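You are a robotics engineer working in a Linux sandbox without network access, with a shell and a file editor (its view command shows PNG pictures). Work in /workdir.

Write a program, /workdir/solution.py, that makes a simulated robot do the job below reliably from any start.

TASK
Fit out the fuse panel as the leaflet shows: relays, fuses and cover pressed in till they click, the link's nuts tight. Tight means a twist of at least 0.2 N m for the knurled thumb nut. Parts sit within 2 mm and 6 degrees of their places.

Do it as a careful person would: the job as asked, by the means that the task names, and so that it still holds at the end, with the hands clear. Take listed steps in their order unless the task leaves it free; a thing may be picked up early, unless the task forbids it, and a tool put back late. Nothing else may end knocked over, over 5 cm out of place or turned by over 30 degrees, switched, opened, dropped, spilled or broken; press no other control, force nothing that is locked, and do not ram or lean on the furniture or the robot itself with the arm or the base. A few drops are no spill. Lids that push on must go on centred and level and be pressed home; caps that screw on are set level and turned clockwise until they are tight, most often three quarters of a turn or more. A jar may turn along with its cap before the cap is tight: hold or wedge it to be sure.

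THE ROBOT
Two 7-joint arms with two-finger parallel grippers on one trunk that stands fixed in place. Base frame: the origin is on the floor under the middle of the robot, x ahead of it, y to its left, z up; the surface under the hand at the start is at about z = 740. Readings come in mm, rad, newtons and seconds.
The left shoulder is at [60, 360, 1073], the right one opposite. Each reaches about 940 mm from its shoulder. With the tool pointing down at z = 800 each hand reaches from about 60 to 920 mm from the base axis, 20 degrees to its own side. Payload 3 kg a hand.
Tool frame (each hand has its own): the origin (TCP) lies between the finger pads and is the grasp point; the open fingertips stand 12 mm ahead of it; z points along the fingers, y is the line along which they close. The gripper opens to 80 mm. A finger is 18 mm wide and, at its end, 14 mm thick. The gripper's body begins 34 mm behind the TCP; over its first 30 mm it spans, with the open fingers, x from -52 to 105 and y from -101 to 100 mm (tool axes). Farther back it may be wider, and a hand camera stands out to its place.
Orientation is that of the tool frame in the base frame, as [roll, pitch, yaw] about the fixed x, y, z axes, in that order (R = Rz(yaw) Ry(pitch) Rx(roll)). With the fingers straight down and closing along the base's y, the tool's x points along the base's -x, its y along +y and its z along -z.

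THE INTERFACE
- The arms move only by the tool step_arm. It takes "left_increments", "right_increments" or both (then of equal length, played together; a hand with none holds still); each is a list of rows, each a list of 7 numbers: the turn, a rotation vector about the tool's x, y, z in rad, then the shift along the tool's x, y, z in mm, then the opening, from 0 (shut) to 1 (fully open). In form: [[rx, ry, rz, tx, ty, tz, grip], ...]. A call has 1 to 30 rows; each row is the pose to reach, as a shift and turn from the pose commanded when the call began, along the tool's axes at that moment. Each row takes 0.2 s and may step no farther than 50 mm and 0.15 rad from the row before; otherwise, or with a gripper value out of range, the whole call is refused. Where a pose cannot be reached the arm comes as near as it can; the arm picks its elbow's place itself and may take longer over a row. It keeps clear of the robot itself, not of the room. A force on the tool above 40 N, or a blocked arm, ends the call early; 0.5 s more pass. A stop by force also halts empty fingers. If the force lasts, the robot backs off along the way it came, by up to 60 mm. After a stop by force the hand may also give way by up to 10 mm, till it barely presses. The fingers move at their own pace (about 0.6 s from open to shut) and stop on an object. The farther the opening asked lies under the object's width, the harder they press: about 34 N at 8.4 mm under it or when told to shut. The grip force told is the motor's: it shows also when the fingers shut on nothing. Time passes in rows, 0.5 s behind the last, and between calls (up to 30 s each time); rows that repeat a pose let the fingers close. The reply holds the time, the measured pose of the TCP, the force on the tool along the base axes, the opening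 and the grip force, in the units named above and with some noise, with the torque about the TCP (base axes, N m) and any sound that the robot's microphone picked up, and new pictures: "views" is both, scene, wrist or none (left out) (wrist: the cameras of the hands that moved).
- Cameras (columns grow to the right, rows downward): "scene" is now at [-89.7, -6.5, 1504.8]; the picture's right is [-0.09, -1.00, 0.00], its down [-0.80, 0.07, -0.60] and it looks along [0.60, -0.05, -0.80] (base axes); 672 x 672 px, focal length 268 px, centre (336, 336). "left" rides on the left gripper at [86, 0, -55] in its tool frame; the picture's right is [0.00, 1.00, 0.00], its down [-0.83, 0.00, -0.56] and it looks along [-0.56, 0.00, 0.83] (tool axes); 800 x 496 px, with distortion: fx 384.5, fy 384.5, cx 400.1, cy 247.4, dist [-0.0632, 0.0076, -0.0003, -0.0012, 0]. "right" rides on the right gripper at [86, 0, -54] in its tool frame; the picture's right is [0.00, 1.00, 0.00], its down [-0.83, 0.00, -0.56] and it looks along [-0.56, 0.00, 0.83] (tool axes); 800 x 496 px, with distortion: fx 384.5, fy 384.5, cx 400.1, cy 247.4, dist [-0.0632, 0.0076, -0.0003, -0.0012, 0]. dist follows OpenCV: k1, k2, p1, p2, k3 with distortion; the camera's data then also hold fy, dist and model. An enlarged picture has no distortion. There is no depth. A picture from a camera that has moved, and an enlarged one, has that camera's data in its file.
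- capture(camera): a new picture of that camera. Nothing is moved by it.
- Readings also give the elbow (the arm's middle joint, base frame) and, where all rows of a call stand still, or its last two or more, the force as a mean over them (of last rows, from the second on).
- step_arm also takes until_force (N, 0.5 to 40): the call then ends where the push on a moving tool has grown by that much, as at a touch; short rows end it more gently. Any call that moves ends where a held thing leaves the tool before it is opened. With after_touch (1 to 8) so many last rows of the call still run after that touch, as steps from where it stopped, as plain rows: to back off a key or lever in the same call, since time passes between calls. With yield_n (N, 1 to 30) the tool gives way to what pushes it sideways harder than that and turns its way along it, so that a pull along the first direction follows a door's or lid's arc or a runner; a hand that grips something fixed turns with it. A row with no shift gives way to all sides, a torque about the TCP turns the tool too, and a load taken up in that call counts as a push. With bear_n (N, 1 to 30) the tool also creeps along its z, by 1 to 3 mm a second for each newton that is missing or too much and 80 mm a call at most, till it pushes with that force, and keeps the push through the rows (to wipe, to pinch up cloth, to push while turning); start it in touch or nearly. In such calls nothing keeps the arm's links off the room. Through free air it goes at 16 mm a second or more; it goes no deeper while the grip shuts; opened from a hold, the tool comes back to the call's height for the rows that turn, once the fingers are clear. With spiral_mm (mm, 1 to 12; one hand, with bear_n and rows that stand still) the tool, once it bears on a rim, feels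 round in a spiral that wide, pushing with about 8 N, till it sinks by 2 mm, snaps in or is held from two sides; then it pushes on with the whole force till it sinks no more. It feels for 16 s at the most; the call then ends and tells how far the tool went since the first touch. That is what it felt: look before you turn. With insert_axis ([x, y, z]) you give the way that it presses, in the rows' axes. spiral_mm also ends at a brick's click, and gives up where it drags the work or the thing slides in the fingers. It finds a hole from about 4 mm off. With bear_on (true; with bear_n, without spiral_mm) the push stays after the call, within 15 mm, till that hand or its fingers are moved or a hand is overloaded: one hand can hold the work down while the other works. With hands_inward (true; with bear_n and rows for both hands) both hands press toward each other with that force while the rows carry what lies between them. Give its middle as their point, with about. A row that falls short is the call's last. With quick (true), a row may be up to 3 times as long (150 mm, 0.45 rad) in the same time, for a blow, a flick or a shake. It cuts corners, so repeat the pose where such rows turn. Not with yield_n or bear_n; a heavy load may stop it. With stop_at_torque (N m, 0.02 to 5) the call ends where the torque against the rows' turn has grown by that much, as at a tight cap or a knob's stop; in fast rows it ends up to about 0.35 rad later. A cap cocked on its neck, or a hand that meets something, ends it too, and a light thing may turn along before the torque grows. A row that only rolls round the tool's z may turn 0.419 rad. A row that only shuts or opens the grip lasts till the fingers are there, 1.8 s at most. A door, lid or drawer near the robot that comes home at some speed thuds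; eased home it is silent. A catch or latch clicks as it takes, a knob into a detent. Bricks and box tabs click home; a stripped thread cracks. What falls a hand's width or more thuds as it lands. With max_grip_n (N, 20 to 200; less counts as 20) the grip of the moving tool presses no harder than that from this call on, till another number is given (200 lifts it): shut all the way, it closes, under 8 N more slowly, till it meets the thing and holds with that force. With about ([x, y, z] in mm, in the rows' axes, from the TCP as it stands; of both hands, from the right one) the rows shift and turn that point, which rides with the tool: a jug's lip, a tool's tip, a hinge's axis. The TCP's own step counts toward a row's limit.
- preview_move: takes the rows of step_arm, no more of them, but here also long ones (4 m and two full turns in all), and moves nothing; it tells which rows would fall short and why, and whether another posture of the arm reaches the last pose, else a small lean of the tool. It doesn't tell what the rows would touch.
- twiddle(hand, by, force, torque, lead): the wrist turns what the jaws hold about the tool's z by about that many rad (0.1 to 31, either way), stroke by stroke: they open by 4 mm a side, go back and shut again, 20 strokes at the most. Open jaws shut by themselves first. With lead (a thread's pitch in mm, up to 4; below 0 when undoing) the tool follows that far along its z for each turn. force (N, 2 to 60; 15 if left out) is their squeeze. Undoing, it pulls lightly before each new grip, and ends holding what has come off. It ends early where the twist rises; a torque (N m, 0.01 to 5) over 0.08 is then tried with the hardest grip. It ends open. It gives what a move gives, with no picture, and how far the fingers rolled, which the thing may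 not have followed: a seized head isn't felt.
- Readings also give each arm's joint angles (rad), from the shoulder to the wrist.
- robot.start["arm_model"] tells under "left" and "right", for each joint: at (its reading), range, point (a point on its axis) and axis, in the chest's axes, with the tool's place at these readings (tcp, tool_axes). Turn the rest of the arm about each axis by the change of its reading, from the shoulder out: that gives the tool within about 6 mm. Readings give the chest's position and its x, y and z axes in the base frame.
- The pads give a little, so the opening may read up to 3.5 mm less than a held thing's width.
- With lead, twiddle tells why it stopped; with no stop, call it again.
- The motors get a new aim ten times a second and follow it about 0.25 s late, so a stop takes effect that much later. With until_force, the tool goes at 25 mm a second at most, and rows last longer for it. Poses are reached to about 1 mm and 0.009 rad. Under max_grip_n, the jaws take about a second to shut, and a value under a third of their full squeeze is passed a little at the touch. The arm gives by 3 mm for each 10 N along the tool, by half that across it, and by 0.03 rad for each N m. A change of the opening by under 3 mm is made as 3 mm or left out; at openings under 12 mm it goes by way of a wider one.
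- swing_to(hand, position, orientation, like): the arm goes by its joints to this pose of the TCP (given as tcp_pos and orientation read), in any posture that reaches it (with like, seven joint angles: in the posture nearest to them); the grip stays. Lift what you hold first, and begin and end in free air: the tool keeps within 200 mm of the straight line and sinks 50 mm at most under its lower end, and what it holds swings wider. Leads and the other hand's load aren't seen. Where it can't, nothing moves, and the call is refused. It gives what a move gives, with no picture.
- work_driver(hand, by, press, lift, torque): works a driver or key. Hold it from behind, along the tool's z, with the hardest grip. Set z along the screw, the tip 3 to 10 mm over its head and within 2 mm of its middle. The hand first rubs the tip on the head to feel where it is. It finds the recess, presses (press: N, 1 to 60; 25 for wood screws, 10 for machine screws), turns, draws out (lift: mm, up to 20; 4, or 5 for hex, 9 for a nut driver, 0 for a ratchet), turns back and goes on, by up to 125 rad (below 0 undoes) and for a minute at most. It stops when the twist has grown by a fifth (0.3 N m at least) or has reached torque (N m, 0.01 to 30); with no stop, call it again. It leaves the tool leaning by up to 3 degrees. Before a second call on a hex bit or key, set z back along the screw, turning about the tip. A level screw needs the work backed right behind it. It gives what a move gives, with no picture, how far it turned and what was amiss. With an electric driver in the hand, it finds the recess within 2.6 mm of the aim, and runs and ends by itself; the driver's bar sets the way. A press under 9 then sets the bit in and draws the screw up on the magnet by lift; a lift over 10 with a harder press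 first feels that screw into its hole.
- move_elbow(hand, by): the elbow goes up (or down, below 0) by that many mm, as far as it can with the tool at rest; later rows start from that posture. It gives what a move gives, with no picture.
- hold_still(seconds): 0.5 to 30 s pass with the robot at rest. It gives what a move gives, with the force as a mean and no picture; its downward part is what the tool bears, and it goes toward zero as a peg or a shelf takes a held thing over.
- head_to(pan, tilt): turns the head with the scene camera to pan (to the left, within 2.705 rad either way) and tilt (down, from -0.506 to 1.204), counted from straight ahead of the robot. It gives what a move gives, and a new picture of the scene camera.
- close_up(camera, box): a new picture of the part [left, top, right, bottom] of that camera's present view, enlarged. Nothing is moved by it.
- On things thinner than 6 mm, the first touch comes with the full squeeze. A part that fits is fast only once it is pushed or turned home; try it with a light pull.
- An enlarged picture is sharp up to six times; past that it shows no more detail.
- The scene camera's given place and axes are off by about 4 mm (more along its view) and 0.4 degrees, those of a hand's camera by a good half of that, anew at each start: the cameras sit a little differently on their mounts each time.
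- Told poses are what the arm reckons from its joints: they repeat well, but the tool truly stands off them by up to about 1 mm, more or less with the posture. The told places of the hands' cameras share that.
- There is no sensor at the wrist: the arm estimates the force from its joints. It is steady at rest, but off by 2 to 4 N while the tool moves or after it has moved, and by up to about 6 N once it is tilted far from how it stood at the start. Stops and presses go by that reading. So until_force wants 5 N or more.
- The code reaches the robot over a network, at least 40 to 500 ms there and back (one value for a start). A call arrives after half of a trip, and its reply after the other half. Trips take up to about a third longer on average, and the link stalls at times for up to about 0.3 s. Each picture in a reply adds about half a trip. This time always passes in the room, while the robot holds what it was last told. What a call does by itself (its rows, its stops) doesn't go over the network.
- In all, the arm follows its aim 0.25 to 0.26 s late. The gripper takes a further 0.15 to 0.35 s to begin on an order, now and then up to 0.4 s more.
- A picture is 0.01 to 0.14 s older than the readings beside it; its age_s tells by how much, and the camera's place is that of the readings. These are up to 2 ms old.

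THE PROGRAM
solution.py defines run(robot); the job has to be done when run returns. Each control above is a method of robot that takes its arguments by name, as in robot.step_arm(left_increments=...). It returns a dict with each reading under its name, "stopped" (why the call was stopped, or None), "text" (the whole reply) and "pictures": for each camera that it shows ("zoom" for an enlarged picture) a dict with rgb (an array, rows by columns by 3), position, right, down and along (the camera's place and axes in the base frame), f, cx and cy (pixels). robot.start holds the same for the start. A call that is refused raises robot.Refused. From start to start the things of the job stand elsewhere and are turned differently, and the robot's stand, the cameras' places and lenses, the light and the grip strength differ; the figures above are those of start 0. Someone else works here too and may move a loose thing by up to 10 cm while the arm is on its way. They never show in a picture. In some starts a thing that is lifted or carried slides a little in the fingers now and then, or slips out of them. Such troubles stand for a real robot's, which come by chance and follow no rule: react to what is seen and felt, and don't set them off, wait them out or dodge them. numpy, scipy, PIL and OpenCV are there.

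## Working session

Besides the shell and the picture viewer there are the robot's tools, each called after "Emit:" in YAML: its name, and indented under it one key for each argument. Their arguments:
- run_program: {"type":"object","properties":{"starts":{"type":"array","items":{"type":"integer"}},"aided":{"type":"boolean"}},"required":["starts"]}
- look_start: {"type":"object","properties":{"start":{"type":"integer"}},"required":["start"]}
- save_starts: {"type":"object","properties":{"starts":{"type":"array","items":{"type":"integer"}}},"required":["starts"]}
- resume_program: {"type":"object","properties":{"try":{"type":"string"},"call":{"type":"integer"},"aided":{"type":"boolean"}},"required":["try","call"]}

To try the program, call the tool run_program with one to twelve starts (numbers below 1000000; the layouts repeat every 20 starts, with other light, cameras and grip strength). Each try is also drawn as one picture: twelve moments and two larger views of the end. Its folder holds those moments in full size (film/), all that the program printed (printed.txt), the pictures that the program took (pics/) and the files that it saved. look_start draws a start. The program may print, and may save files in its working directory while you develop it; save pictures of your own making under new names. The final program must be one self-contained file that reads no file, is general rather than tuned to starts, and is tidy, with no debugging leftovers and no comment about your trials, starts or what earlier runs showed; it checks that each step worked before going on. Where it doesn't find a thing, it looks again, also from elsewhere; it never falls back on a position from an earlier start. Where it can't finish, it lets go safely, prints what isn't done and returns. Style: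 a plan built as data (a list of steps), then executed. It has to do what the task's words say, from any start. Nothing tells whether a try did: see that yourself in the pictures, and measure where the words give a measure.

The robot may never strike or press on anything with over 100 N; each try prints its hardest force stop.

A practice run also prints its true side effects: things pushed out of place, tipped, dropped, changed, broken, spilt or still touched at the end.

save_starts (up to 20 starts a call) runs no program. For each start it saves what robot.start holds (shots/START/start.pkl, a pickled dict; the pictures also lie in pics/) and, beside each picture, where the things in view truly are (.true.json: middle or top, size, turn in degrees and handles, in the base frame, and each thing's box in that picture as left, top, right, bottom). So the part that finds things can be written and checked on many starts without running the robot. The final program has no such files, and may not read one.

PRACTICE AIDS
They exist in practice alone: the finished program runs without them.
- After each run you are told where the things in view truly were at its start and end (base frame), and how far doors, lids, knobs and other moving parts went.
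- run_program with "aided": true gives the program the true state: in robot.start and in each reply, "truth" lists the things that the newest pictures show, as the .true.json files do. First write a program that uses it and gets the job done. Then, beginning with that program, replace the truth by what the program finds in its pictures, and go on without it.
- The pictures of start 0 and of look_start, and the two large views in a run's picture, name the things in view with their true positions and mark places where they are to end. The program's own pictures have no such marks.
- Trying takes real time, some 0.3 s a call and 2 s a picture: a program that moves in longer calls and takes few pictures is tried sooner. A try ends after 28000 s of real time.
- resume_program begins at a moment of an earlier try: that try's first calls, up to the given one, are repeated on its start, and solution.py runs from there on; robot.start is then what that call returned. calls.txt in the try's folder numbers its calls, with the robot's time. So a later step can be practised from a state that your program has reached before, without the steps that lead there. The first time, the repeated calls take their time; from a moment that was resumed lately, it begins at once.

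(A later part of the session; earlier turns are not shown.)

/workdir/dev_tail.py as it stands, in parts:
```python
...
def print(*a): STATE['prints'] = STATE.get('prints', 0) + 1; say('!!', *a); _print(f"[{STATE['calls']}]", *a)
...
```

Emit:
run_program:
  starts: [100,101,102,103,104,105,106,107,108,109]
  aided: false

```text
start 100: the program ran to its end; ended at 1304 s after 574 calls; force stops 0; side effects: none; picture: runs/025_start100/film.png
truly, at the start (base frame, mm): copper battery link middle [517.0, -287.0, 752.0], turned -106.0 degrees; black plug-in relay middle [742.0, 30.0, 752.0], turned 131.0 degrees; blue plug-in relay middle [505.0, 130.0, 758.0], turned -51.0 degrees; grey plug-in relay middle [716.0, 177.0, 758.0], turned -164.0 degrees; green blade fuse middle [642.0, 65.0, 750.0], turned -95.0 degrees; yellow blade fuse middle [497.0, 194.0, 750.0], turned 180.0 degrees; red blade fuse middle [620.0, 203.0, 764.0], turned -90.0 degrees; yellow blade fuse middle [655.0, 130.0, 750.0], turned 63.0 degrees; orange blade fuse middle [550.0, 153.0, 764.0], turned -90.0 degrees; green blade fuse middle [643.0, 236.0, 750.0], turned 101.0 degrees; knurled thumb nut middle [494.0, -423.0, 757.0], turned -173.0 degrees; knurled thumb nut middle [591.0, -319.0, 757.0], turned 115.0 degrees; clear fuse cover middle [689.0, -405.0, 761.0], turned -53.0 degrees; fuse rack board middle [610.0, 153.0, 750.0], turned -90.0 degrees; blue workshop t-shirt middle [778.0, 408.0, 784.0], its own corners (two of the hem, then the upper outer ends) [[872.0, 416.0, 744.0], [768.0, 389.0, 742.0], [858.0, 537.0, 752.0], [847.0, 348.0, 741.0]], the middle of its top edge [667.0, 440.0, 744.0], 12% lying open; link parts board middle [600.0,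 -376.0, 743.0], turned -89.0 degrees
truly, at the end (base frame, mm): copper battery link middle [630.0, -178.0, 767.0], turned 90.0 degrees; black plug-in relay middle [678.0, -7.0, 768.0], turned -90.0 degrees; blue plug-in relay middle [678.0, -55.0, 768.0], turned 90.0 degrees; grey plug-in relay middle [678.0, -103.0, 768.0], turned -90.0 degrees; green blade fuse middle [602.0, 5.0, 766.0], turned -90.0 degrees; yellow blade fuse middle [602.0, -19.0, 766.0], turned -90.0 degrees; red blade fuse middle [601.0, -43.0, 766.0], turned -90.0 degrees; yellow blade fuse middle [602.0, -67.0, 766.0], turned 90.0 degrees; orange blade fuse middle [602.0, -91.0, 766.0], turned -90.0 degrees; green blade fuse middle [602.0, -115.0, 766.0], turned -90.0 degrees; knurled thumb nut middle [600.0, -179.0, 775.0], turned -90.0 degrees; knurled thumb nut middle [660.0, -179.0, 775.0], turned -90.0 degrees; clear fuse cover middle [602.0, -55.0, 774.0], turned -90.0 degrees
The panel is fitted out.

start 101: the program ran to its end; ended at 1486 s after 537 calls; force stops 1, the hardest at 40 N; side effects: none; picture: runs/025_start101/film.png
truly, at the start (base frame, mm): copper battery link middle [567.0, -443.0, 752.0], turned 171.0 degrees; black plug-in relay middle [794.0, 53.0, 752.0], turned 100.0 degrees; blue plug-in relay middle [688.0, 110.0, 758.0], turned 4.0 degrees; grey plug-in relay middle [792.0, 116.0, 752.0], turned 26.0 degrees; green blade fuse middle [695.0, 154.0, 750.0], turned 105.0 degrees; yellow blade fuse middle [557.0, 196.0, 750.0], turned 163.0 degrees; red blade fuse middle [653.0, 225.0, 764.0], turned -86.0 degrees; yellow blade fuse middle [572.0, 144.0, 750.0], turned -163.0 degrees; orange blade fuse middle [586.0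, 170.0, 764.0], turned -86.0 degrees; green blade fuse middle [605.0, 96.0, 750.0], turned -81.0 degrees; knurled thumb nut middle [543.0, -271.0, 751.0], turned 49.0 degrees; knurled thumb nut middle [664.0, -225.0, 755.0], turned -31.0 degrees; clear fuse cover middle [791.0, -389.0, 759.0], turned -78.0 degrees; fuse rack board middle [646.0, 174.0, 750.0], turned -86.0 degrees; fuse panel plate middle [680.0, -90.0, 755.0], turned -90.0 degrees; link parts board middle [660.0, -345.0, 743.0], turned -90.0 degrees
truly, at the end (base frame, mm): copper battery link middle [677.0, -178.0, 767.0], turned 89.0 degrees; black plug-in relay middle [727.0, -7.0, 768.0], turned -91.0 degrees; blue plug-in relay middle [726.0, -55.0, 768.0], turned -91.0 degrees; grey plug-in relay middle [726.0, -103.0, 768.0], turned -91.0 degrees; green blade fuse middle [650.0, -114.0, 767.0], turned 89.0 degrees; yellow blade fuse middle [650.0, -66.0, 766.0], turned -91.0 degrees; red blade fuse middle [651.0, -42.0, 767.0], turned -91.0 degrees; yellow blade fuse middle [651.0, -18.0, 766.0], turned 89.0 degrees; orange blade fuse middle [650.0, -90.0, 766.0], turned -91.0 degrees; green blade fuse middle [651.0, 6.0, 766.0], turned 89.0 degrees; knurled thumb nut middle [707.0, -178.0, 775.0], turned 180.0 degrees; knurled thumb nut middle [647.0, -178.0, 775.0], turned -166.0 degrees; clear fuse cover middle [651.0, -54.0, 774.0], turned -91.0 degrees
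The panel is fitted out.

start 102: the program ran to its end; ended at 1258 s after 555 calls; force stops 0; side effects: none; picture: runs/025_start102/film.png
truly, at the start (base frame, mm): copper battery link middle [483.0, -285.0, 752.0], turned -116.0 degrees; black plug-in relay middle [692.0, 188.0, 752.0], turned 112.0 degrees; blue plug-in relay middle [622.0, 262.0, 753.0], turned -48.0 degrees; grey plug-in relay middle [692.0, 27.0, 752.0], turned 79.0 degrees; green blade fuse middle [571.0, 64.0, 750.0], turned -90.0 degrees; yellow blade fuse middle [449.0, 235.0, 750.0], turned 169.0 degrees; red blade fuse middle [570.0, 203.0, 764.0], turned -90.0 degrees; yellow blade fuse middle [560.0, 125.0, 750.0], turned 3.0 degrees; orange blade fuse middle [515.0, 235.0, 750.0], turned 94.0 degrees; green blade fuse middle [512.0, 77.0, 750.0], turned -97.0 degrees; knurled thumb nut middle [456.0, -400.0, 757.0], turned -110.0 degrees; knurled thumb nut middle [573.0, -401.0, 757.0], turned 62.0 degrees; clear fuse cover middle [638.0, -295.0, 761.0], turned 172.0 degrees; link parts board middle [564.0, -365.0, 743.0], turned -88.0 degrees; fuse rack board middle [560.0, 153.0, 750.0], turned -90.0 degrees; fuse panel plate middle [580.0, -90.0, 755.0], turned -90.0 degrees
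truly, at the end (base frame, mm): copper battery link middle [578.0, -178.0, 767.0], turned 89.0 degrees; black plug-in relay middle [627.0, -7.0, 768.0], turned 90.0 degrees; blue plug-in relay middle [627.0, -55.0, 768.0], turned -90.0 degrees; grey plug-in relay middle [627.0, -103.0, 768.0], turned -90.0 degrees; green blade fuse middle [552.0, 6.0, 766.0], turned 90.0 degrees; yellow blade fuse middle [551.0, -18.0, 766.0], turned -90.0 degrees; red blade fuse middle [551.0, -42.0, 766.0], turned -90.0 degrees; yellow blade fuse middle [551.0, -66.0, 766.0], turned -90.0 degrees; orange blade fuse middle [551.0, -90.0, 766.0], turned 90.0 degrees; green blade fuse middle [551.0, -114.0, 766.0], turned -90.0 degrees; knurled thumb nut middle [548.0, -178.0, 775.0], turned -165.0 degrees; knurled thumb nut middle [608.0, -178.0, 775.0], turned 127.0 degrees; clear fuse cover middle [551.0, -54.0, 774.0], turned -90.0 degrees
The panel is fitted out.

start 103: the program ran to its end; ended at 1461 s after 562 calls; force stops 1, the hardest at 40 N; side effects: none; picture: runs/025_start103/film.png
truly, at the start (base frame, mm): copper battery link middle [546.0, -333.0, 752.0], turned -147.0 degrees; black plug-in relay middle [789.0, 162.0, 752.0], turned 91.0 degrees; blue plug-in relay middle [543.0, 74.0, 758.0], turned 17.0 degrees; grey plug-in relay middle [751.0, 110.0, 752.0], turned -13.0 degrees; green blade fuse middle [547.0, 253.0, 747.0], turned 90.0 degrees; yellow blade fuse middle [473.0, 233.0, 744.0], turned 30.0 degrees; red blade fuse middle [620.0, 203.0, 764.0], turned -90.0 degrees; yellow blade fuse middle [503.0, 138.0, 750.0], turned -174.0 degrees; orange blade fuse middle [550.0, 153.0, 764.0], turned -90.0 degrees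; green blade fuse middle [624.0, 262.0, 744.0], turned 106.0 degrees; knurled thumb nut middle [638.0, -245.0, 751.0], turned -23.0 degrees; knurled thumb nut middle [524.0, -438.0, 751.0], turned -91.0 degrees; clear fuse cover middle [797.0, -398.0, 759.0], turned 132.0 degrees; fuse rack board middle [610.0, 153.0, 750.0], turned -90.0 degrees; blue workshop t-shirt middle [778.0, 408.0, 784.0], its own corners (two of the hem, then the upper outer ends) [[872.0, 416.0, 744.0], [768.0, 389.0, 742.0], [858.0, 537.0, 752.0], [847.0, 348.0, 741.0]], the middle of its top edge [667.0, 440.0, 744.0], 12% lying open; link parts board middle [648.0, -347.0, 743.0], turned -89.0 degrees
truly, at the end (base frame, mm): copper battery link middle [628.0, -178.0, 767.0], turned 90.0 degrees; black plug-in relay middle [677.0, -7.0, 768.0], turned 90.0 degrees; blue plug-in relay middle [677.0, -55.0, 768.0], turned 90.0 degrees; grey plug-in relay middle [677.0, -103.0, 768.0], turned 90.0 degrees; green blade fuse middle [601.0, -114.0, 766.0], turned 90.0 degrees; yellow blade fuse middle [602.0, -18.0, 766.0], turned 90.0 degrees; red blade fuse middle [601.0, -42.0, 766.0], turned -90.0 degrees; yellow blade fuse middle [601.0, -66.0, 766.0], turned -90.0 degrees; orange blade fuse middle [601.0, -90.0, 767.0], turned -90.0 degrees; green blade fuse middle [602.0, 6.0, 766.0], turned 90.0 degrees; knurled thumb nut middle [658.0, -178.0, 775.0], turned -153.0 degrees; knurled thumb nut middle [598.0, -178.0, 775.0], turned -105.0 degrees; clear fuse cover middle [601.0, -54.0, 774.0], turned -90.0 degrees
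The panel is fitted out.

start 104: the program ran to its end; ended at 1209 s after 530 calls; force stops 0; side effects: none; picture: runs/025_start104/film.png
truly, at the start (base frame, mm): copper battery link middle [477.0, -397.0, 752.0], turned -14.0 degrees; black plug-in relay middle [578.0, 6.0, 755.0], turned 85.0 degrees; blue plug-in relay middle [610.0, 204.0, 755.0], turned -107.0 degrees; grey plug-in relay middle [705.0, 115.0, 752.0], turned -161.0 degrees; green blade fuse middle [520.0, 31.0, 750.0], turned -138.0 degrees; yellow blade fuse middle [397.0, 187.0, 750.0], turned 174.0 degrees; red blade fuse middle [520.0, 153.0, 764.0], turned -90.0 degrees; yellow blade fuse middle [411.0, 35.0, 750.0], turned 174.0 degrees; orange blade fuse middle [450.0, 103.0, 764.0], turned -90.0 degrees; green blade fuse middle [453.0, 16.0, 750.0], turned -90.0 degrees; knurled thumb nut middle [422.0, -456.0, 757.0], turned 76.0 degrees; knurled thumb nut middle [393.0, -246.0, 751.0], turned 170.0 degrees; clear fuse cover middle [608.0, -440.0, 760.0], turned 20.0 degrees; fuse rack board middle [510.0, 103.0, 750.0], turned -90.0 degrees; link parts board middle [494.0, -405.0, 743.0], turned -95.0 degrees; fuse panel plate middle [530.0, -140.0, 755.0], turned -90.0 degrees
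truly, at the end (base frame, mm): copper battery link middle [527.0, -228.0, 767.0], turned -90.0 degrees; black plug-in relay middle [577.0, -57.0, 768.0], turned -90.0 degrees; blue plug-in relay middle [576.0, -105.0, 768.0], turned 90.0 degrees; grey plug-in relay middle [576.0, -153.0, 768.0], turned -90.0 degrees; green blade fuse middle [500.0, -164.0, 767.0], turned 90.0 degrees; yellow blade fuse middle [501.0, -68.0, 766.0], turned -90.0 degrees; red blade fuse middle [500.0, -92.0, 766.0], turned -90.0 degrees; yellow blade fuse middle [501.0, -116.0, 768.0], turned 90.0 degrees; orange blade fuse middle [500.0, -140.0, 766.0], turned -90.0 degrees; green blade fuse middle [501.0, -44.0, 766.0], turned -90.0 degrees; knurled thumb nut middle [557.0, -229.0, 775.0], turned -46.0 degrees; knurled thumb nut middle [497.0, -228.0, 775.0], turned -142.0 degrees; clear fuse cover middle [501.0, -104.0, 774.0], turned -91.0 degrees
blue relay at (48, 36) on the panel: the left arm has no posture for its next pose
grey relay at (48, -12) on the panel: the grey relay has moved
grey relay at (48, -12) on the panel: the grey relay or its surroundings have been moved
The panel is fitted out.

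start 105: the program ran to its end; ended at 1264 s after 558 calls; force stops 1, the hardest at 40 N; side effects: none; picture: runs/025_start105/film.png
truly, at the start (base frame, mm): copper battery link middle [591.0, -307.0, 752.0], turned -9.0 degrees; black plug-in relay middle [856.0, 109.0, 752.0], turned 72.0 degrees; blue plug-in relay middle [631.0, 260.0, 752.0], turned 75.0 degrees; grey plug-in relay middle [884.0, 179.0, 752.0], turned 70.0 degrees; green blade fuse middle [721.0, 64.0, 746.0], turned -90.0 degrees; yellow blade fuse middle [607.0, 207.0, 750.0], turned 166.0 degrees; red blade fuse middle [720.0, 203.0, 764.0], turned -90.0 degrees; yellow blade fuse middle [697.0, 124.0, 750.0], turned -165.0 degrees; orange blade fuse middle [650.0, 153.0, 764.0], turned -90.0 degrees; green blade fuse middle [763.0, 57.0, 748.0], turned -90.0 degrees; knurled thumb nut middle [645.0, -371.0, 757.0], turned 82.0 degrees; knurled thumb nut middle [590.0, -425.0, 757.0], turned -77.0 degrees; clear fuse cover middle [814.0, -404.0, 760.0], turned 15.0 degrees; fuse rack board middle [710.0, 153.0, 750.0], turned -90.0 degrees; blue workshop t-shirt middle [878.0, 408.0, 784.0], its own corners (two of the hem, then the upper outer ends) [[972.0, 416.0, 744.0], [868.0, 389.0, 742.0], [958.0, 537.0, 752.0], [947.0, 348.0, 741.0]], the middle of its top edge [767.0, 440.0, 744.0], 12% lying open; link parts board middle [690.0, -363.0, 743.0], turned -81.0 degrees
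truly, at the end (base frame, mm): copper battery link middle [728.0, -179.0, 767.0], turned -91.0 degrees; black plug-in relay middle [778.0, -7.0, 768.0], turned 89.0 degrees; blue plug-in relay middle [777.0, -56.0, 768.0], turned -91.0 degrees; grey plug-in relay middle [776.0, -103.0, 768.0], turned 89.0 degrees; green blade fuse middle [702.0, 6.0, 766.0], turned 89.0 degrees; yellow blade fuse middle [702.0, -18.0, 766.0], turned 89.0 degrees; red blade fuse middle [701.0, -42.0, 766.0], turned -91.0 degrees; yellow blade fuse middle [701.0, -66.0, 766.0], turned 89.0 degrees; orange blade fuse middle [700.0, -90.0, 768.0], turned -91.0 degrees; green blade fuse middle [700.0, -114.0, 766.0], turned 89.0 degrees; knurled thumb nut middle [757.0, -179.0, 775.0], turned 171.0 degrees; knurled thumb nut middle [697.0, -178.0, 775.0], turned 36.0 degrees; clear fuse cover middle [701.0, -54.0, 774.0], turned -91.0 degrees
The panel is fitted out.

start 106: the program ran to its end; ended at 1352 s after 571 calls; force stops 0; side effects: none; picture: runs/025_start106/film.png
truly, at the start (base frame, mm): copper battery link middle [524.0, -471.0, 752.0], turned 163.0 degrees; black plug-in relay middle [688.0, -57.0, 766.0], turned -90.0 degrees; blue plug-in relay middle [490.0, -56.0, 755.0], turned -1.0 degrees; grey plug-in relay middle [777.0, 6.0, 752.0], turned 66.0 degrees; green blade fuse middle [534.0, 104.0, 747.0], turned 90.0 degrees; yellow blade fuse middle [513.0, 50.0, 750.0], turned 84.0 degrees; red blade fuse middle [620.0, 53.0, 764.0], turned -90.0 degrees; yellow blade fuse middle [620.0, -47.0, 764.0], turned -90.0 degrees; orange blade fuse middle [508.0, 14.0, 750.0], turned 160.0 degrees; green blade fuse middle [641.0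, -87.0, 746.0], turned -88.0 degrees; knurled thumb nut middle [580.0, -373.0, 756.0], turned 174.0 degrees; knurled thumb nut middle [462.0, -581.0, 751.0], turned 84.0 degrees; clear fuse cover middle [728.0, -538.0, 760.0], turned -172.0 degrees; fuse rack board middle [610.0, 3.0, 750.0], turned -90.0 degrees; link parts board middle [610.0, -495.0, 743.0], turned -90.0 degrees; fuse panel plate middle [630.0, -240.0, 755.0], turned -90.0 degrees
truly, at the end (base frame, mm): copper battery link middle [629.0, -327.0, 767.0], turned 90.0 degrees; black plug-in relay middle [678.0, -156.0, 768.0], turned 90.0 degrees; blue plug-in relay middle [678.0, -204.0, 768.0], turned 90.0 degrees; grey plug-in relay middle [678.0, -252.0, 768.0], turned -90.0 degrees; green blade fuse middle [602.0, -143.0, 766.0], turned 90.0 degrees; yellow blade fuse middle [602.0, -215.0, 766.0], turned 90.0 degrees; red blade fuse middle [602.0, -191.0, 766.0], turned -90.0 degrees; yellow blade fuse middle [602.0, -167.0, 766.0], turned -90.0 degrees; orange blade fuse middle [601.0, -239.0, 766.0], turned -90.0 degrees; green blade fuse middle [601.0, -263.0, 766.0], turned -90.0 degrees; knurled thumb nut middle [659.0, -328.0, 775.0], turned 68.0 degrees; knurled thumb nut middle [599.0, -327.0, 775.0], turned 101.0 degrees; clear fuse cover middle [602.0, -203.0, 774.0], turned -90.0 degrees
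The panel is fitted out.

start 107: the program ran to its end; ended at 1136 s after 477 calls; force stops 0; side effects: none; picture: runs/025_start107/film.png
truly, at the start (base frame, mm): copper battery link middle [734.0, -283.0, 752.0], turned 140.0 degrees; black plug-in relay middle [851.0, 74.0, 752.0], turned -31.0 degrees; blue plug-in relay middle [782.0, 201.0, 766.0], turned -92.0 degrees; grey plug-in relay middle [853.0, 192.0, 752.0], turned 64.0 degrees; green blade fuse middle [632.0, 60.0, 750.0], turned -92.0 degrees; yellow blade fuse middle [644.0, 195.0, 764.0], turned -92.0 degrees; red blade fuse middle [714.0, 193.0, 764.0], turned -92.0 degrees; yellow blade fuse middle [742.0, 85.0, 750.0], turned 75.0 degrees; orange blade fuse middle [603.0, 200.0, 750.0], turned 172.0 degrees; green blade fuse middle [624.0, 120.0, 750.0], turned -82.0 degrees; knurled thumb nut middle [599.0, -307.0, 757.0], turned -105.0 degrees; knurled thumb nut middle [637.0, -385.0, 757.0], turned 80.0 degrees; clear fuse cover middle [773.0, -406.0, 761.0], turned -106.0 degrees; fuse rack board middle [702.0, 143.0, 750.0], turned -92.0 degrees; link parts board middle [704.0, -366.0, 743.0], turned -81.0 degrees; fuse panel plate middle [730.0, -90.0, 755.0], turned -90.0 degrees
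truly, at the end (base frame, mm): copper battery link middle [727.0, -178.0, 767.0], turned 90.0 degrees; black plug-in relay middle [777.0, -7.0, 768.0], turned -90.0 degrees; blue plug-in relay middle [777.0, -55.0, 768.0], turned -90.0 degrees; grey plug-in relay middle [776.0, -103.0, 768.0], turned 90.0 degrees; green blade fuse middle [700.0, -114.0, 766.0], turned -90.0 degrees; yellow blade fuse middle [701.0, -18.0, 767.0], turned -90.0 degrees; red blade fuse middle [701.0, -42.0, 767.0], turned -90.0 degrees; yellow blade fuse middle [701.0, -66.0, 766.0], turned 90.0 degrees; orange blade fuse middle [701.0, -90.0, 766.0], turned -90.0 degrees; green blade fuse middle [701.0, 6.0, 766.0], turned 90.0 degrees; knurled thumb nut middle [758.0, -179.0, 775.0], turned 129.0 degrees; knurled thumb nut middle [698.0, -178.0, 775.0], turned -97.0 degrees; clear fuse cover middle [701.0, -54.0, 774.0], turned -90.0 degrees
The panel is fitted out.

start 108: the program ran to its end; ended at 1212 s after 552 calls; force stops 1, the hardest at 40 N; side effects: none; picture: runs/025_start108/film.png
truly, at the start (base frame, mm): copper battery link middle [440.0, -354.0, 750.0], turned 14.0 degrees; black plug-in relay middle [682.0, 77.0, 754.0], turned 105.0 degrees; blue plug-in relay middle [427.0, 145.0, 753.0], turned 48.0 degrees; grey plug-in relay middle [703.0, 165.0, 752.0], turned -66.0 degrees; green blade fuse middle [604.0, 133.0, 750.0], turned -165.0 degrees; yellow blade fuse middle [491.0, 243.0, 749.0], turned 91.0 degrees; red blade fuse middle [570.0, 203.0, 764.0], turned -90.0 degrees; yellow blade fuse middle [562.0, 62.0, 750.0], turned -89.0 degrees; orange blade fuse middle [516.0, 175.0, 750.0], turned 178.0 degrees; green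 blade fuse middle [537.0, 104.0, 750.0], turned 63.0 degrees; knurled thumb nut middle [492.0, -415.0, 757.0], turned -118.0 degrees; knurled thumb nut middle [573.0, -403.0, 757.0], turned 137.0 degrees; clear fuse cover middle [693.0, -402.0, 759.0], turned 146.0 degrees; link parts board middle [560.0, -345.0, 743.0], turned -90.0 degrees; fuse rack board middle [560.0, 153.0, 750.0], turned -90.0 degrees; fuse panel plate middle [580.0, -90.0, 755.0], turned -90.0 degrees
truly, at the end (base frame, mm): copper battery link middle [576.0, -177.0, 767.0], turned -90.0 degrees; black plug-in relay middle [626.0, -6.0, 768.0], turned 89.0 degrees; blue plug-in relay middle [626.0, -54.0, 768.0], turned 89.0 degrees; grey plug-in relay middle [625.0, -102.0, 768.0], turned 89.0 degrees; green blade fuse middle [551.0, 7.0, 766.0], turned 89.0 degrees; yellow blade fuse middle [550.0, -65.0, 766.0], turned 89.0 degrees; red blade fuse middle [550.0, -41.0, 767.0], turned -91.0 degrees; yellow blade fuse middle [551.0, -17.0, 766.0], turned -91.0 degrees; orange blade fuse middle [550.0, -89.0, 766.0], turned -91.0 degrees; green blade fuse middle [549.0, -113.0, 766.0], turned 89.0 degrees; knurled thumb nut middle [547.0, -177.0, 775.0], turned 119.0 degrees; knurled thumb nut middle [607.0, -178.0, 775.0], turned 56.0 degrees; clear fuse cover middle [550.0, -53.0, 774.0], turned -91.0 degrees
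The panel is fitted out.

start 109: the program ran to its end; ended at 1265 s after 537 calls; force stops 3, the hardest at 40 N; side effects: none; picture: runs/025_start109/film.png
truly, at the start (base frame, mm): copper battery link middle [597.0, -279.0, 752.0], turned -4.0 degrees; black plug-in relay middle [841.0, 101.0, 753.0], turned -108.0 degrees; blue plug-in relay middle [788.0, 213.0, 766.0], turned -90.0 degrees; grey plug-in relay middle [846.0, 27.0, 752.0], turned 96.0 degrees; green blade fuse middle [743.0, 135.0, 750.0], turned -68.0 degrees; yellow blade fuse middle [650.0, 203.0, 764.0], turned -90.0 degrees; red blade fuse middle [720.0, 203.0, 764.0], turned -90.0 degrees; yellow blade fuse middle [641.0, 68.0, 751.0], turned -90.0 degrees; orange blade fuse middle [604.0, 146.0, 750.0], turned -171.0 degrees; green blade fuse middle [593.0, 104.0, 746.0], turned 180.0 degrees; knurled thumb nut middle [595.0, -416.0, 757.0], turned -65.0 degrees; knurled thumb nut middle [738.0, -224.0, 755.0], turned -28.0 degrees; clear fuse cover middle [838.0, -377.0, 759.0], turned 26.0 degrees; fuse rack board middle [710.0, 153.0, 750.0], turned -90.0 degrees; link parts board middle [700.0, -340.0, 743.0], turned -92.0 degrees; fuse panel plate middle [730.0, -90.0, 755.0], turned -90.0 degrees
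truly, at the end (base frame, mm): copper battery link middle [728.0, -178.0, 767.0], turned -91.0 degrees; black plug-in relay middle [778.0, -7.0, 768.0], turned 89.0 degrees; blue plug-in relay middle [777.0, -55.0, 769.0], turned -91.0 degrees; grey plug-in relay middle [777.0, -103.0, 768.0], turned 89.0 degrees; green blade fuse middle [702.0, 6.0, 766.0], turned -91.0 degrees; yellow blade fuse middle [702.0, -18.0, 767.0], turned -91.0 degrees; red blade fuse middle [701.0, -42.0, 766.0], turned -91.0 degrees; yellow blade fuse middle [701.0, -66.0, 766.0], turned 89.0 degrees; orange blade fuse middle [701.0, -90.0, 766.0], turned -91.0 degrees; green blade fuse middle [701.0, -114.0, 766.0], turned -91.0 degrees; knurled thumb nut middle [758.0, -179.0, 775.0], turned 40.0 degrees; knurled thumb nut middle [698.0, -178.0, 775.0], turned -178.0 degrees; clear fuse cover middle [702.0, -54.0, 774.0], turned -91.0 degrees
The panel is fitted out.
```

```bash
cd /workdir; head -c 1500 runs/025_start104/calls.txt; echo; wc runs/025_start104/calls.txt; grep -c . runs/025_start104/printed.txt
```

```text
1 2.5 s swing_to
2 2.5 s close_up
3 2.6 s close_up
4 5.6 s swing_to
5 5.7 s close_up
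6 5.8 s close_up
7 6.8 s close_up
8 8.7 s swing_to
9 10.9 s swing_to
10 11.0 s close_up
11 15.4 s swing_to
12 15.5 s close_up
13 16.6 s close_up
14 20.3 s swing_to
15 20.3 s close_up
16 20.4 s close_up
17 20.5 s close_up
18 20.6 s close_up
19 24.9 s swing_to
20 24.9 s close_up
21 25.0 s close_up
22 25.3 s close_up
23 25.4 s close_up
24 32.8 s swing_to
25 32.8 s close_up
26 32.9 s close_up
27 33.0 s close_up
28 33.1 s close_up
29 57.3 s swing_to
30 60.0 s swing_to
31 60.1 s close_up
32 60.2 s close_up
33 60.2 s close_up
34 60.4 s close_up
35 64.2 s swing_to
36 64.3 s close_up
37 64.4 s close_up
38 64.5 s close_up
39 64.6 s close_up
40 71.0 s swing_to
41 71.0 s close_up
42 71.1 s close_up
43 71.2 s close_up
44 71.3 s close_up
45 104.8 s swing_to
46 108.5 s swing_to
47 108.5 s close_up
48 111.7 s swing_to
49 111.8 s close_up
50 114.9 s step_arm
51 119.8 s swing_to
52 119.9 s close_up
53 121.4 s step_arm
54 123.1 s step_arm
55 124.2 s step_arm
56 125.8 s step_arm
57 126.0 s close_up
58 127.7 s step_arm
59 133.8 s swing_to
60 133.9 s close_up
61 136.7 s swing_to
62 139.2 s swing_to
63 140.5 s swing_to
64 140.6 s close_up
65 142.1 s step_arm
66 143.7 s step_arm
67 144.9 s step_arm
68 146.4 s step_arm
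69 147.3 s step_arm
70 152.0 s swing_to
71 152.2 s close_up
72 156.3 s swing_to
73 156.4 s close_up
74 156.8 s close_up
75 158.4 s step_arm
76 158.5 s close_up
77 158.9 s close_up
78 160.0 s step_arm
7
  530  2120 10997 runs/025_start104/calls.txt
4
```

View /workdir/runs/025_start104/film.png

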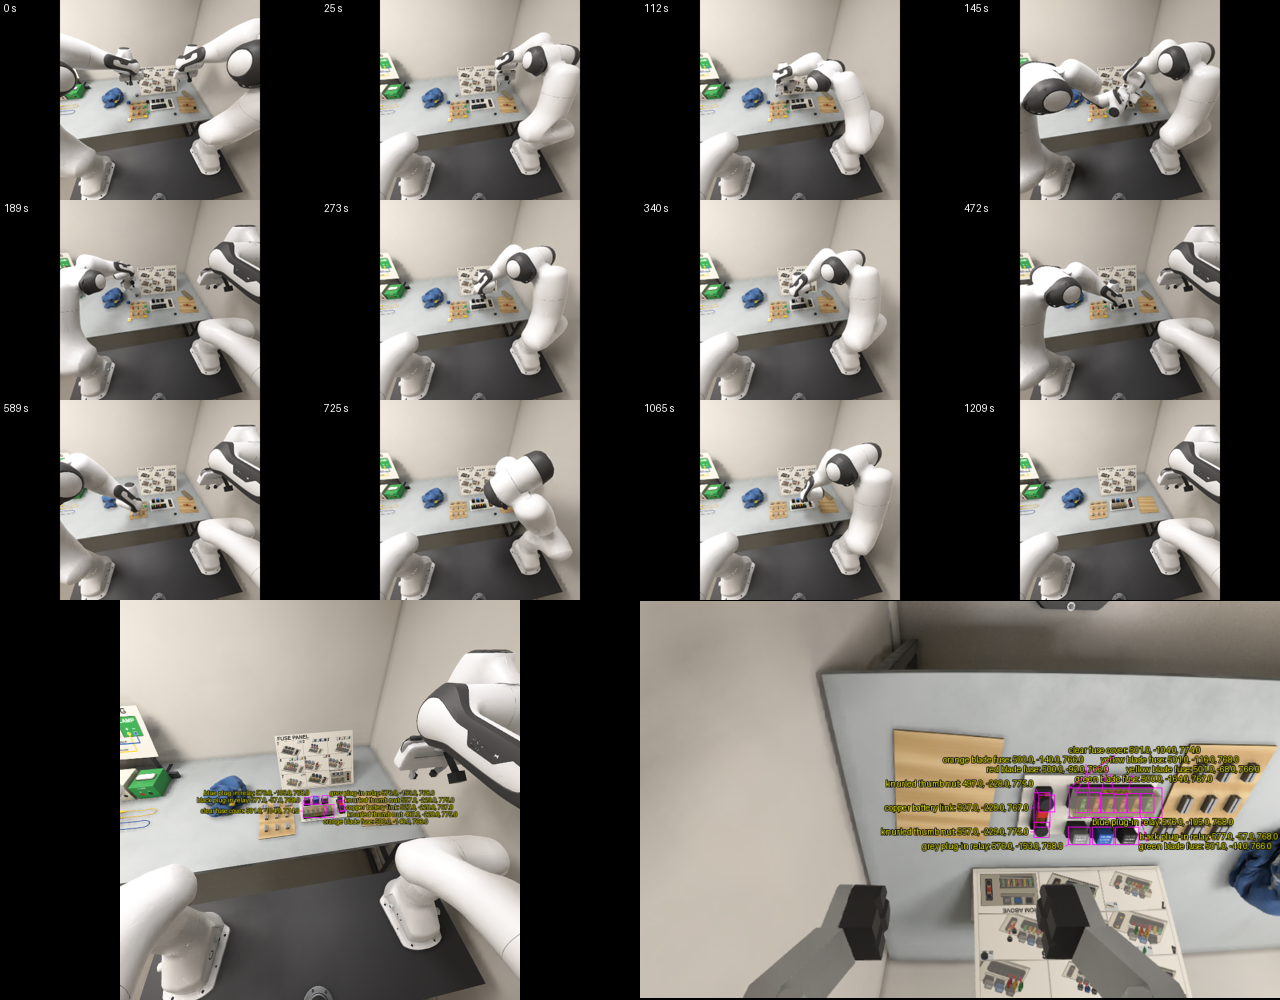

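```bash
cd /workdir && cat dev_tail.py; cat lg.sh; cat ev.py; python3 - <<'E'
import json
d=json.load(open('/workdir/shots/0/pics/000_scene.true.json')) if __import__('os').path.exists('/workdir/shots/0/pics/000_scene.true.json') else None
print(str(d)[:900])
E
```

```text
# ================================================================ DEV
import time, pickle, os, traceback, functools, resource, cProfile, sys as _s
np.set_printoptions(precision=1, suppress=True, linewidth=200)
cv2.setNumThreads(1)
LOG = open('log.txt', 'w', buffering=1)
T0 = time.time(); STATE = dict(depth=0, calls=0, truth={}, cell=None, pic=0)
_print = print
def say(*a): _print(f"{STATE['calls']:4d} {STATE.get('clock',0):5.0f}" + ' ' * (1 + 2 * STATE['depth']), *a, file=LOG)
class Limit(Exception): pass
def print(*a): STATE['prints'] = STATE.get('prints', 0) + 1; say('!!', *a); _print(f"[{STATE['calls']}]", *a)
OFF = {'fuse': 6.35, 'relay': 5.5, 'thumb nut': 6, 'battery link': 1.5, 'cover': 0}
def terr(part, p):
    T = [x for x in STATE['truth'].values() if part.kind.name in x['name'] and 'board' not in x['name'] and 'panel' not in x['name'] and (part.kind not in (FUSE_KIND, RELAY_KIND) or part.colour in x['name'])]
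    if not T or p is None: return ''
    c = apply(p, (0, 0, -OFF[part.kind.name])); x = min(T, key=lambda x: length(c - x['centre']))
    return f"terr{c - x['centre']}"
class Spy:
    def __init__(s, r): s.r = r; s.start = r.start; s.Refused = r.Refused
    def __getattr__(s, k):
        f = getattr(s.r, k)
        def g(**kw):
            STATE['calls'] += 1
            if time.time() - T0 > LIMIT or STATE.get('prints', 0) > MAXSET: raise Limit()
            try: o = f(**kw)
            except s.r.Refused as e: say('REFUSED', k, e); raise
            if 'clock' in o: STATE['clock'] = o['clock']
            if k == 'close_up': STATE['pic'] += 1
            if o.get('truth'): STATE['truth'] = {(t['name'], i): t for i, t in enumerate(o['truth'])}
            extra = [l for l in o['text'].split('\n') if l and not l.startswith(('stops so far', 'left_', 'right_', 'chest', 'head pan', 'clock', 'left joints', 'right joints'))] if k != 'close_up' else []
            h = kw.get('hand') or ('left' if 'left_increments' in kw else 'right')
            if k == 'swing_to' and np.abs(np.array(o[h + '_joint angles']) - kw['like']).max() > 0.08: extra.append(f"POSTURE {o[h + '_joint angles']} like {np.round(kw['like'], 2).tolist()}")
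            opts = {a: b for a, b in kw.items() if a in ('bear_n', 'until_force')}
            if k != 'close_up' and (extra or VERBOSE): say('.', k, h, opts, np.array(o[h + '_tcp_pos']), 'F', np.array(o[h + '_ft_force']), 'gap', o[h + '_finger_gap'], *[e.replace('the force on the tool changed by as much as was asked','TOUCH').split('; the commanded pose now')[0][:200] for e in extra])
            return o
        return g
def traced(name, after=None, before=None):
    f = globals()[name]
    def g(*a, **k):
        say('>', name, *[str(x) if isinstance(x, (Part, Job)) else x.name for x in a if isinstance(x, (Part, Job, Arm))], before(*a) if before else '')
        STATE['depth'] += 1
        try:
            r = f(*a, **k)
            if after: say('=', after(r, *a))
            return r
        finally:
            STATE['depth'] -= 1
            if name in KEEP and 'args' in STATE: draw(name); del STATE['args']
    globals()[name] = g
_fit = fit
def fit(shape, guesses, pictures, screens=Boxes(), *a, **k):
    r = _fit(shape, guesses, pictures, screens, *a, **k); STATE['last'] = r[0]
    STATE['args'] = shape, pictures, screens
    return r
_likeliest = likeliest
def likeliest(*a): STATE['last'] = _likeliest(*a); return STATE['last']
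GAMMA = (255 * (np.arange(256) / 255.) ** 0.7).astype('u1')
def draw(who):
    shape, pictures, screens = STATE['args']
    for k, p in enumerate(pictures[:2]):
        im = GAMMA[p.rgb[..., ::-1]].copy()
        for u in outline(shape, STATE['last'].pose[None], p, screens).pixels: cv2.circle(im, tuple((u * 16).round().astype(int)), 20, (255, 0, 255), -1, cv2.LINE_AA, 4)
        cv2.imwrite(f"fit_{STATE['calls']:04d}_{who}{k or ''}.jpg", im[::-1, ::-1], [1, 75])
def sup(): l = STATE['last']; return f"sup{l.support:.2f}/{l.amount:.0f}"
def gdesc(g): return 'None' if g is None else f"{g.part} {g.arm.name} h{g.part.kind.handles.index(g.handle)} cost{g.cost:.1f} tilt{tilt_of(g.tool):.2f} genes{np.round(g.genes,2).tolist()} at{g.tool[:3,3]}"
def gripdesc(arm): g = inverse(arm.grip); return f"h{arm.load.kind.handles.index(arm.handle) if arm.handle else None} in tool{g[:3,3]} up{np.round(g[:3,2],2).tolist()} gap{arm.gap}"
traced('best_grasp', lambda r, *a: gdesc(r))
traced('inspect', lambda r, arm, part: f"{part.pose[:3,3]} {sup()} {terr(part, part.pose)}")
traced('sight', lambda r, arm, part, e, *a: f"{sup()} d{(STATE['last'].pose-e)[:3,3]} a{apart(STATE['last'].pose,e)[1]:.3f} {terr(part, r)}")
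traced('close_in', lambda r, arm, part, h, t: f"miss{(arm.tool-t)[:3,3]} gap{arm.gap}")
traced('examine_load', lambda r, arm: f"{gripdesc(arm)} lag{length((arm.camera.tool_in(STATE['args'][1][0])-arm.tool)[:3,3]):.1f} {sup()} {terr(arm.load, arm.load_pose())}")
traced('measure_panel', lambda r, arm, c: f"{arm.cell.panel[:3,3]} yaw{np.degrees(heading(arm.cell.panel)):.2f} {sup()}")
traced('height_over_seat', lambda r, arm, part: f"{r} {sup()}")
traced('hand_over', before=lambda e, g, f: f"cost{f[0]:.1f} h{g.load.kind.handles.index(f[1])} tilt{tilt_of(f[2]):.2f}")
traced('insert', lambda r, e, arm, f: f"fast {r[0]} felt {r[1]:.1f}")
traced('press', lambda r, arm, *a: f"click {r} F{arm.force} z{arm.load_pose()[2,3]-arm.cell.panel[2,3] if arm.load else 0:.1f}")
traced('look_for', lambda r, c, part, *a: f"{None if part.pose is None else (part.pose[:3,3], np.round(part.pose[2,:3],2).tolist())} {terr(part, part.pose)}")
traced('drag', lambda r, c, part: f"to {part.last_seen}")
traced('survey_zone', lambda r, c, *a: f"missing{[str(p) for p in c.lost()]}")
traced('survey', lambda r, c: f"panel{c.panel[:3,3]} missing{[str(p) for p in c.parts if p.pose is None]} cpu{time.process_time():.0f}")
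for n in ('work_on', 'pick_up', 'put_down', 'tighten', 'return_to') + MORE: traced(n)
_glide = Arm.glide
def glide(self, target, *a, **k):
    r = _glide(self, target, *a, **k)
    if VERBOSE and r: say('  aimerr', (self.tool - target)[:3, 3], f'{apart(self.tool, target)[1]:.3f}')
    return r
Arm.glide = glide
_run = run
def run(robot):
    global make_plan
    mp = make_plan
    if ONLY:
        def make_plan():
            plan = mp()
            for i, job in enumerate(j for s in plan for j in s.jobs): job.done = i not in ONLY
            return plan
    prof = cProfile.Profile()
    try: prof.runcall(_run, Spy(robot)) if PROFILE else _run(Spy(robot))
    except Limit: _print('LIMIT')
    except Exception: say(traceback.format_exc()); _print(traceback.format_exc()[-500:])
    finally:
        if PROFILE: prof.dump_stats('prof')
        _print(f"real{time.time()-T0:.0f} cpu{time.process_time():.0f} {resource.getrusage(0).ru_maxrss//1024}MB clock{STATE.get('clock',0):.0f} calls{STATE['calls']} pics{STATE['pic']}")
#!/bin/bash
awk -v a=$2 -v b=$3 '$1>=a && $1<=b' /workdir/runs/$1/log.txt | grep -v "\. swing_to [a-z]* {}.*gap [0-9.]*$" | grep -v "  > \(examine\|measure\|sight\|close_in\|best\|insp\)" | grep -v "${4:-zzzz}" | awk '{$2="";$1=$1};1' | sed "s/step_arm //;s/'until_force'/uf/;s/'bear_n'/bear/;s/{} //;s/\[ /[/g" | cut -c1-200
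import sys,re,glob,numpy as np
# compact event list per run
for pre in sys.argv[1:]:
  for d in sorted(glob.glob(f'runs/{pre}*'),key=lambda x:int(x.split('start')[1])):
    out=[];L=open(d+'/log.txt').read().split('\n');last=''
    for l in L:
        t=l.split()
        if len(t)<3 or not t[0].isdigit(): continue
        if t[2]=='>':
            last=t[3]
            if t[3]=='work_on': cur=f"|{t[4][:3]}{t[5][0].upper()}@{t[0]}"; out.append(cur) if not out or out[-1][0]!='|' else out.__setitem__(-1,cur)
            elif t[3] in('hand_over','put_down','drag','look_for','return_to'): out.append({'hand_over':'H','put_down':'PUT','drag':'DRAG','look_for':'LOOK','return_to':'RET'}[t[3]])
            elif t[3]=='pick_up': out.append('p')
        elif t[2]=='=' and last=='height_over_seat' and re.match(r'(-?[\d.]+(e-\d+)?|None)$',t[3]) and t[4].startswith('sup'): out.append('h'+(t[3] if t[3]=='None' else f'{float(t[3]):.1f}')+'/'+t[4][4:7]);last=''
        elif t[2]=='=' and t[3].startswith('[') and 'yaw' in l: last='height_over_seat' if hs else last
        elif t[2]=='!!': out.append(f'!{t[0]}')
        elif t[2]=='.' and 'stopped' in l and 'TOUCH' not in l and 'torque asked' not in l: out.append(f"STOP{t[0]}" if 'left the tool' not in l else f"SLIP{t[0]}")
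        elif 'POSTURE' in l: out.append(f'POS{t[0]}')
        elif 'leant' in l: out.append(f'LEAN{t[0]}')
        elif t[2]=='REFUSED': out.append('ref')
        if t[2]=='>' and t[3]!='measure_panel': hs=t[3]=='height_over_seat'
    print(d[5:],' '.join(out))
{'time_s': 0.0, 'things': [{'name': 'copper battery link', 'centre': [517.0, -287.0, 752.0], 'size': [19.0, 80.0, 13.0], 'yaw': -106.0, 'tilt': 0, 'foot_top_z': [746.0, 759.0], 'box': [397, 316, 403, 333]}, {'name': 'black plug-in relay', 'centre': [742.0, 30.0, 752.0], 'size': [28.0, 24.0, 38.0], 'yaw': 131.0, 'tilt': 90, 'foot_top_z': [740.0, 764.0], 'box': [305, 282, 315, 292]}, {'name': 'blue plug-in relay', 'centre': [505.0, 130.0, 758.0], 'size': [28.0, 24.0, 38.0], 'yaw': -51.0, 'tilt': 90, 'foot_top_z': [746.0, 770.0], 'box': [279, 329, 291, 342]}, {'name': 'grey plug-in relay', 'centre': [716.0, 177.0, 758.0], 'size': [28.0, 24.0, 38.0], 'yaw': -164.0, 'tilt': 90, 'foot_top_z': [746.0, 770.0], 'box': [268, 289, 279, 299]}, {'name': 'green blade fuse', 'centre': [642.0, 65.0, 750.0], 'size': [9.0, 29.0, 34.0], 'yaw': -95.0, 'tilt': 90, 'foot_top_z': [746.0, 755.0], 'box': [298, 3
```

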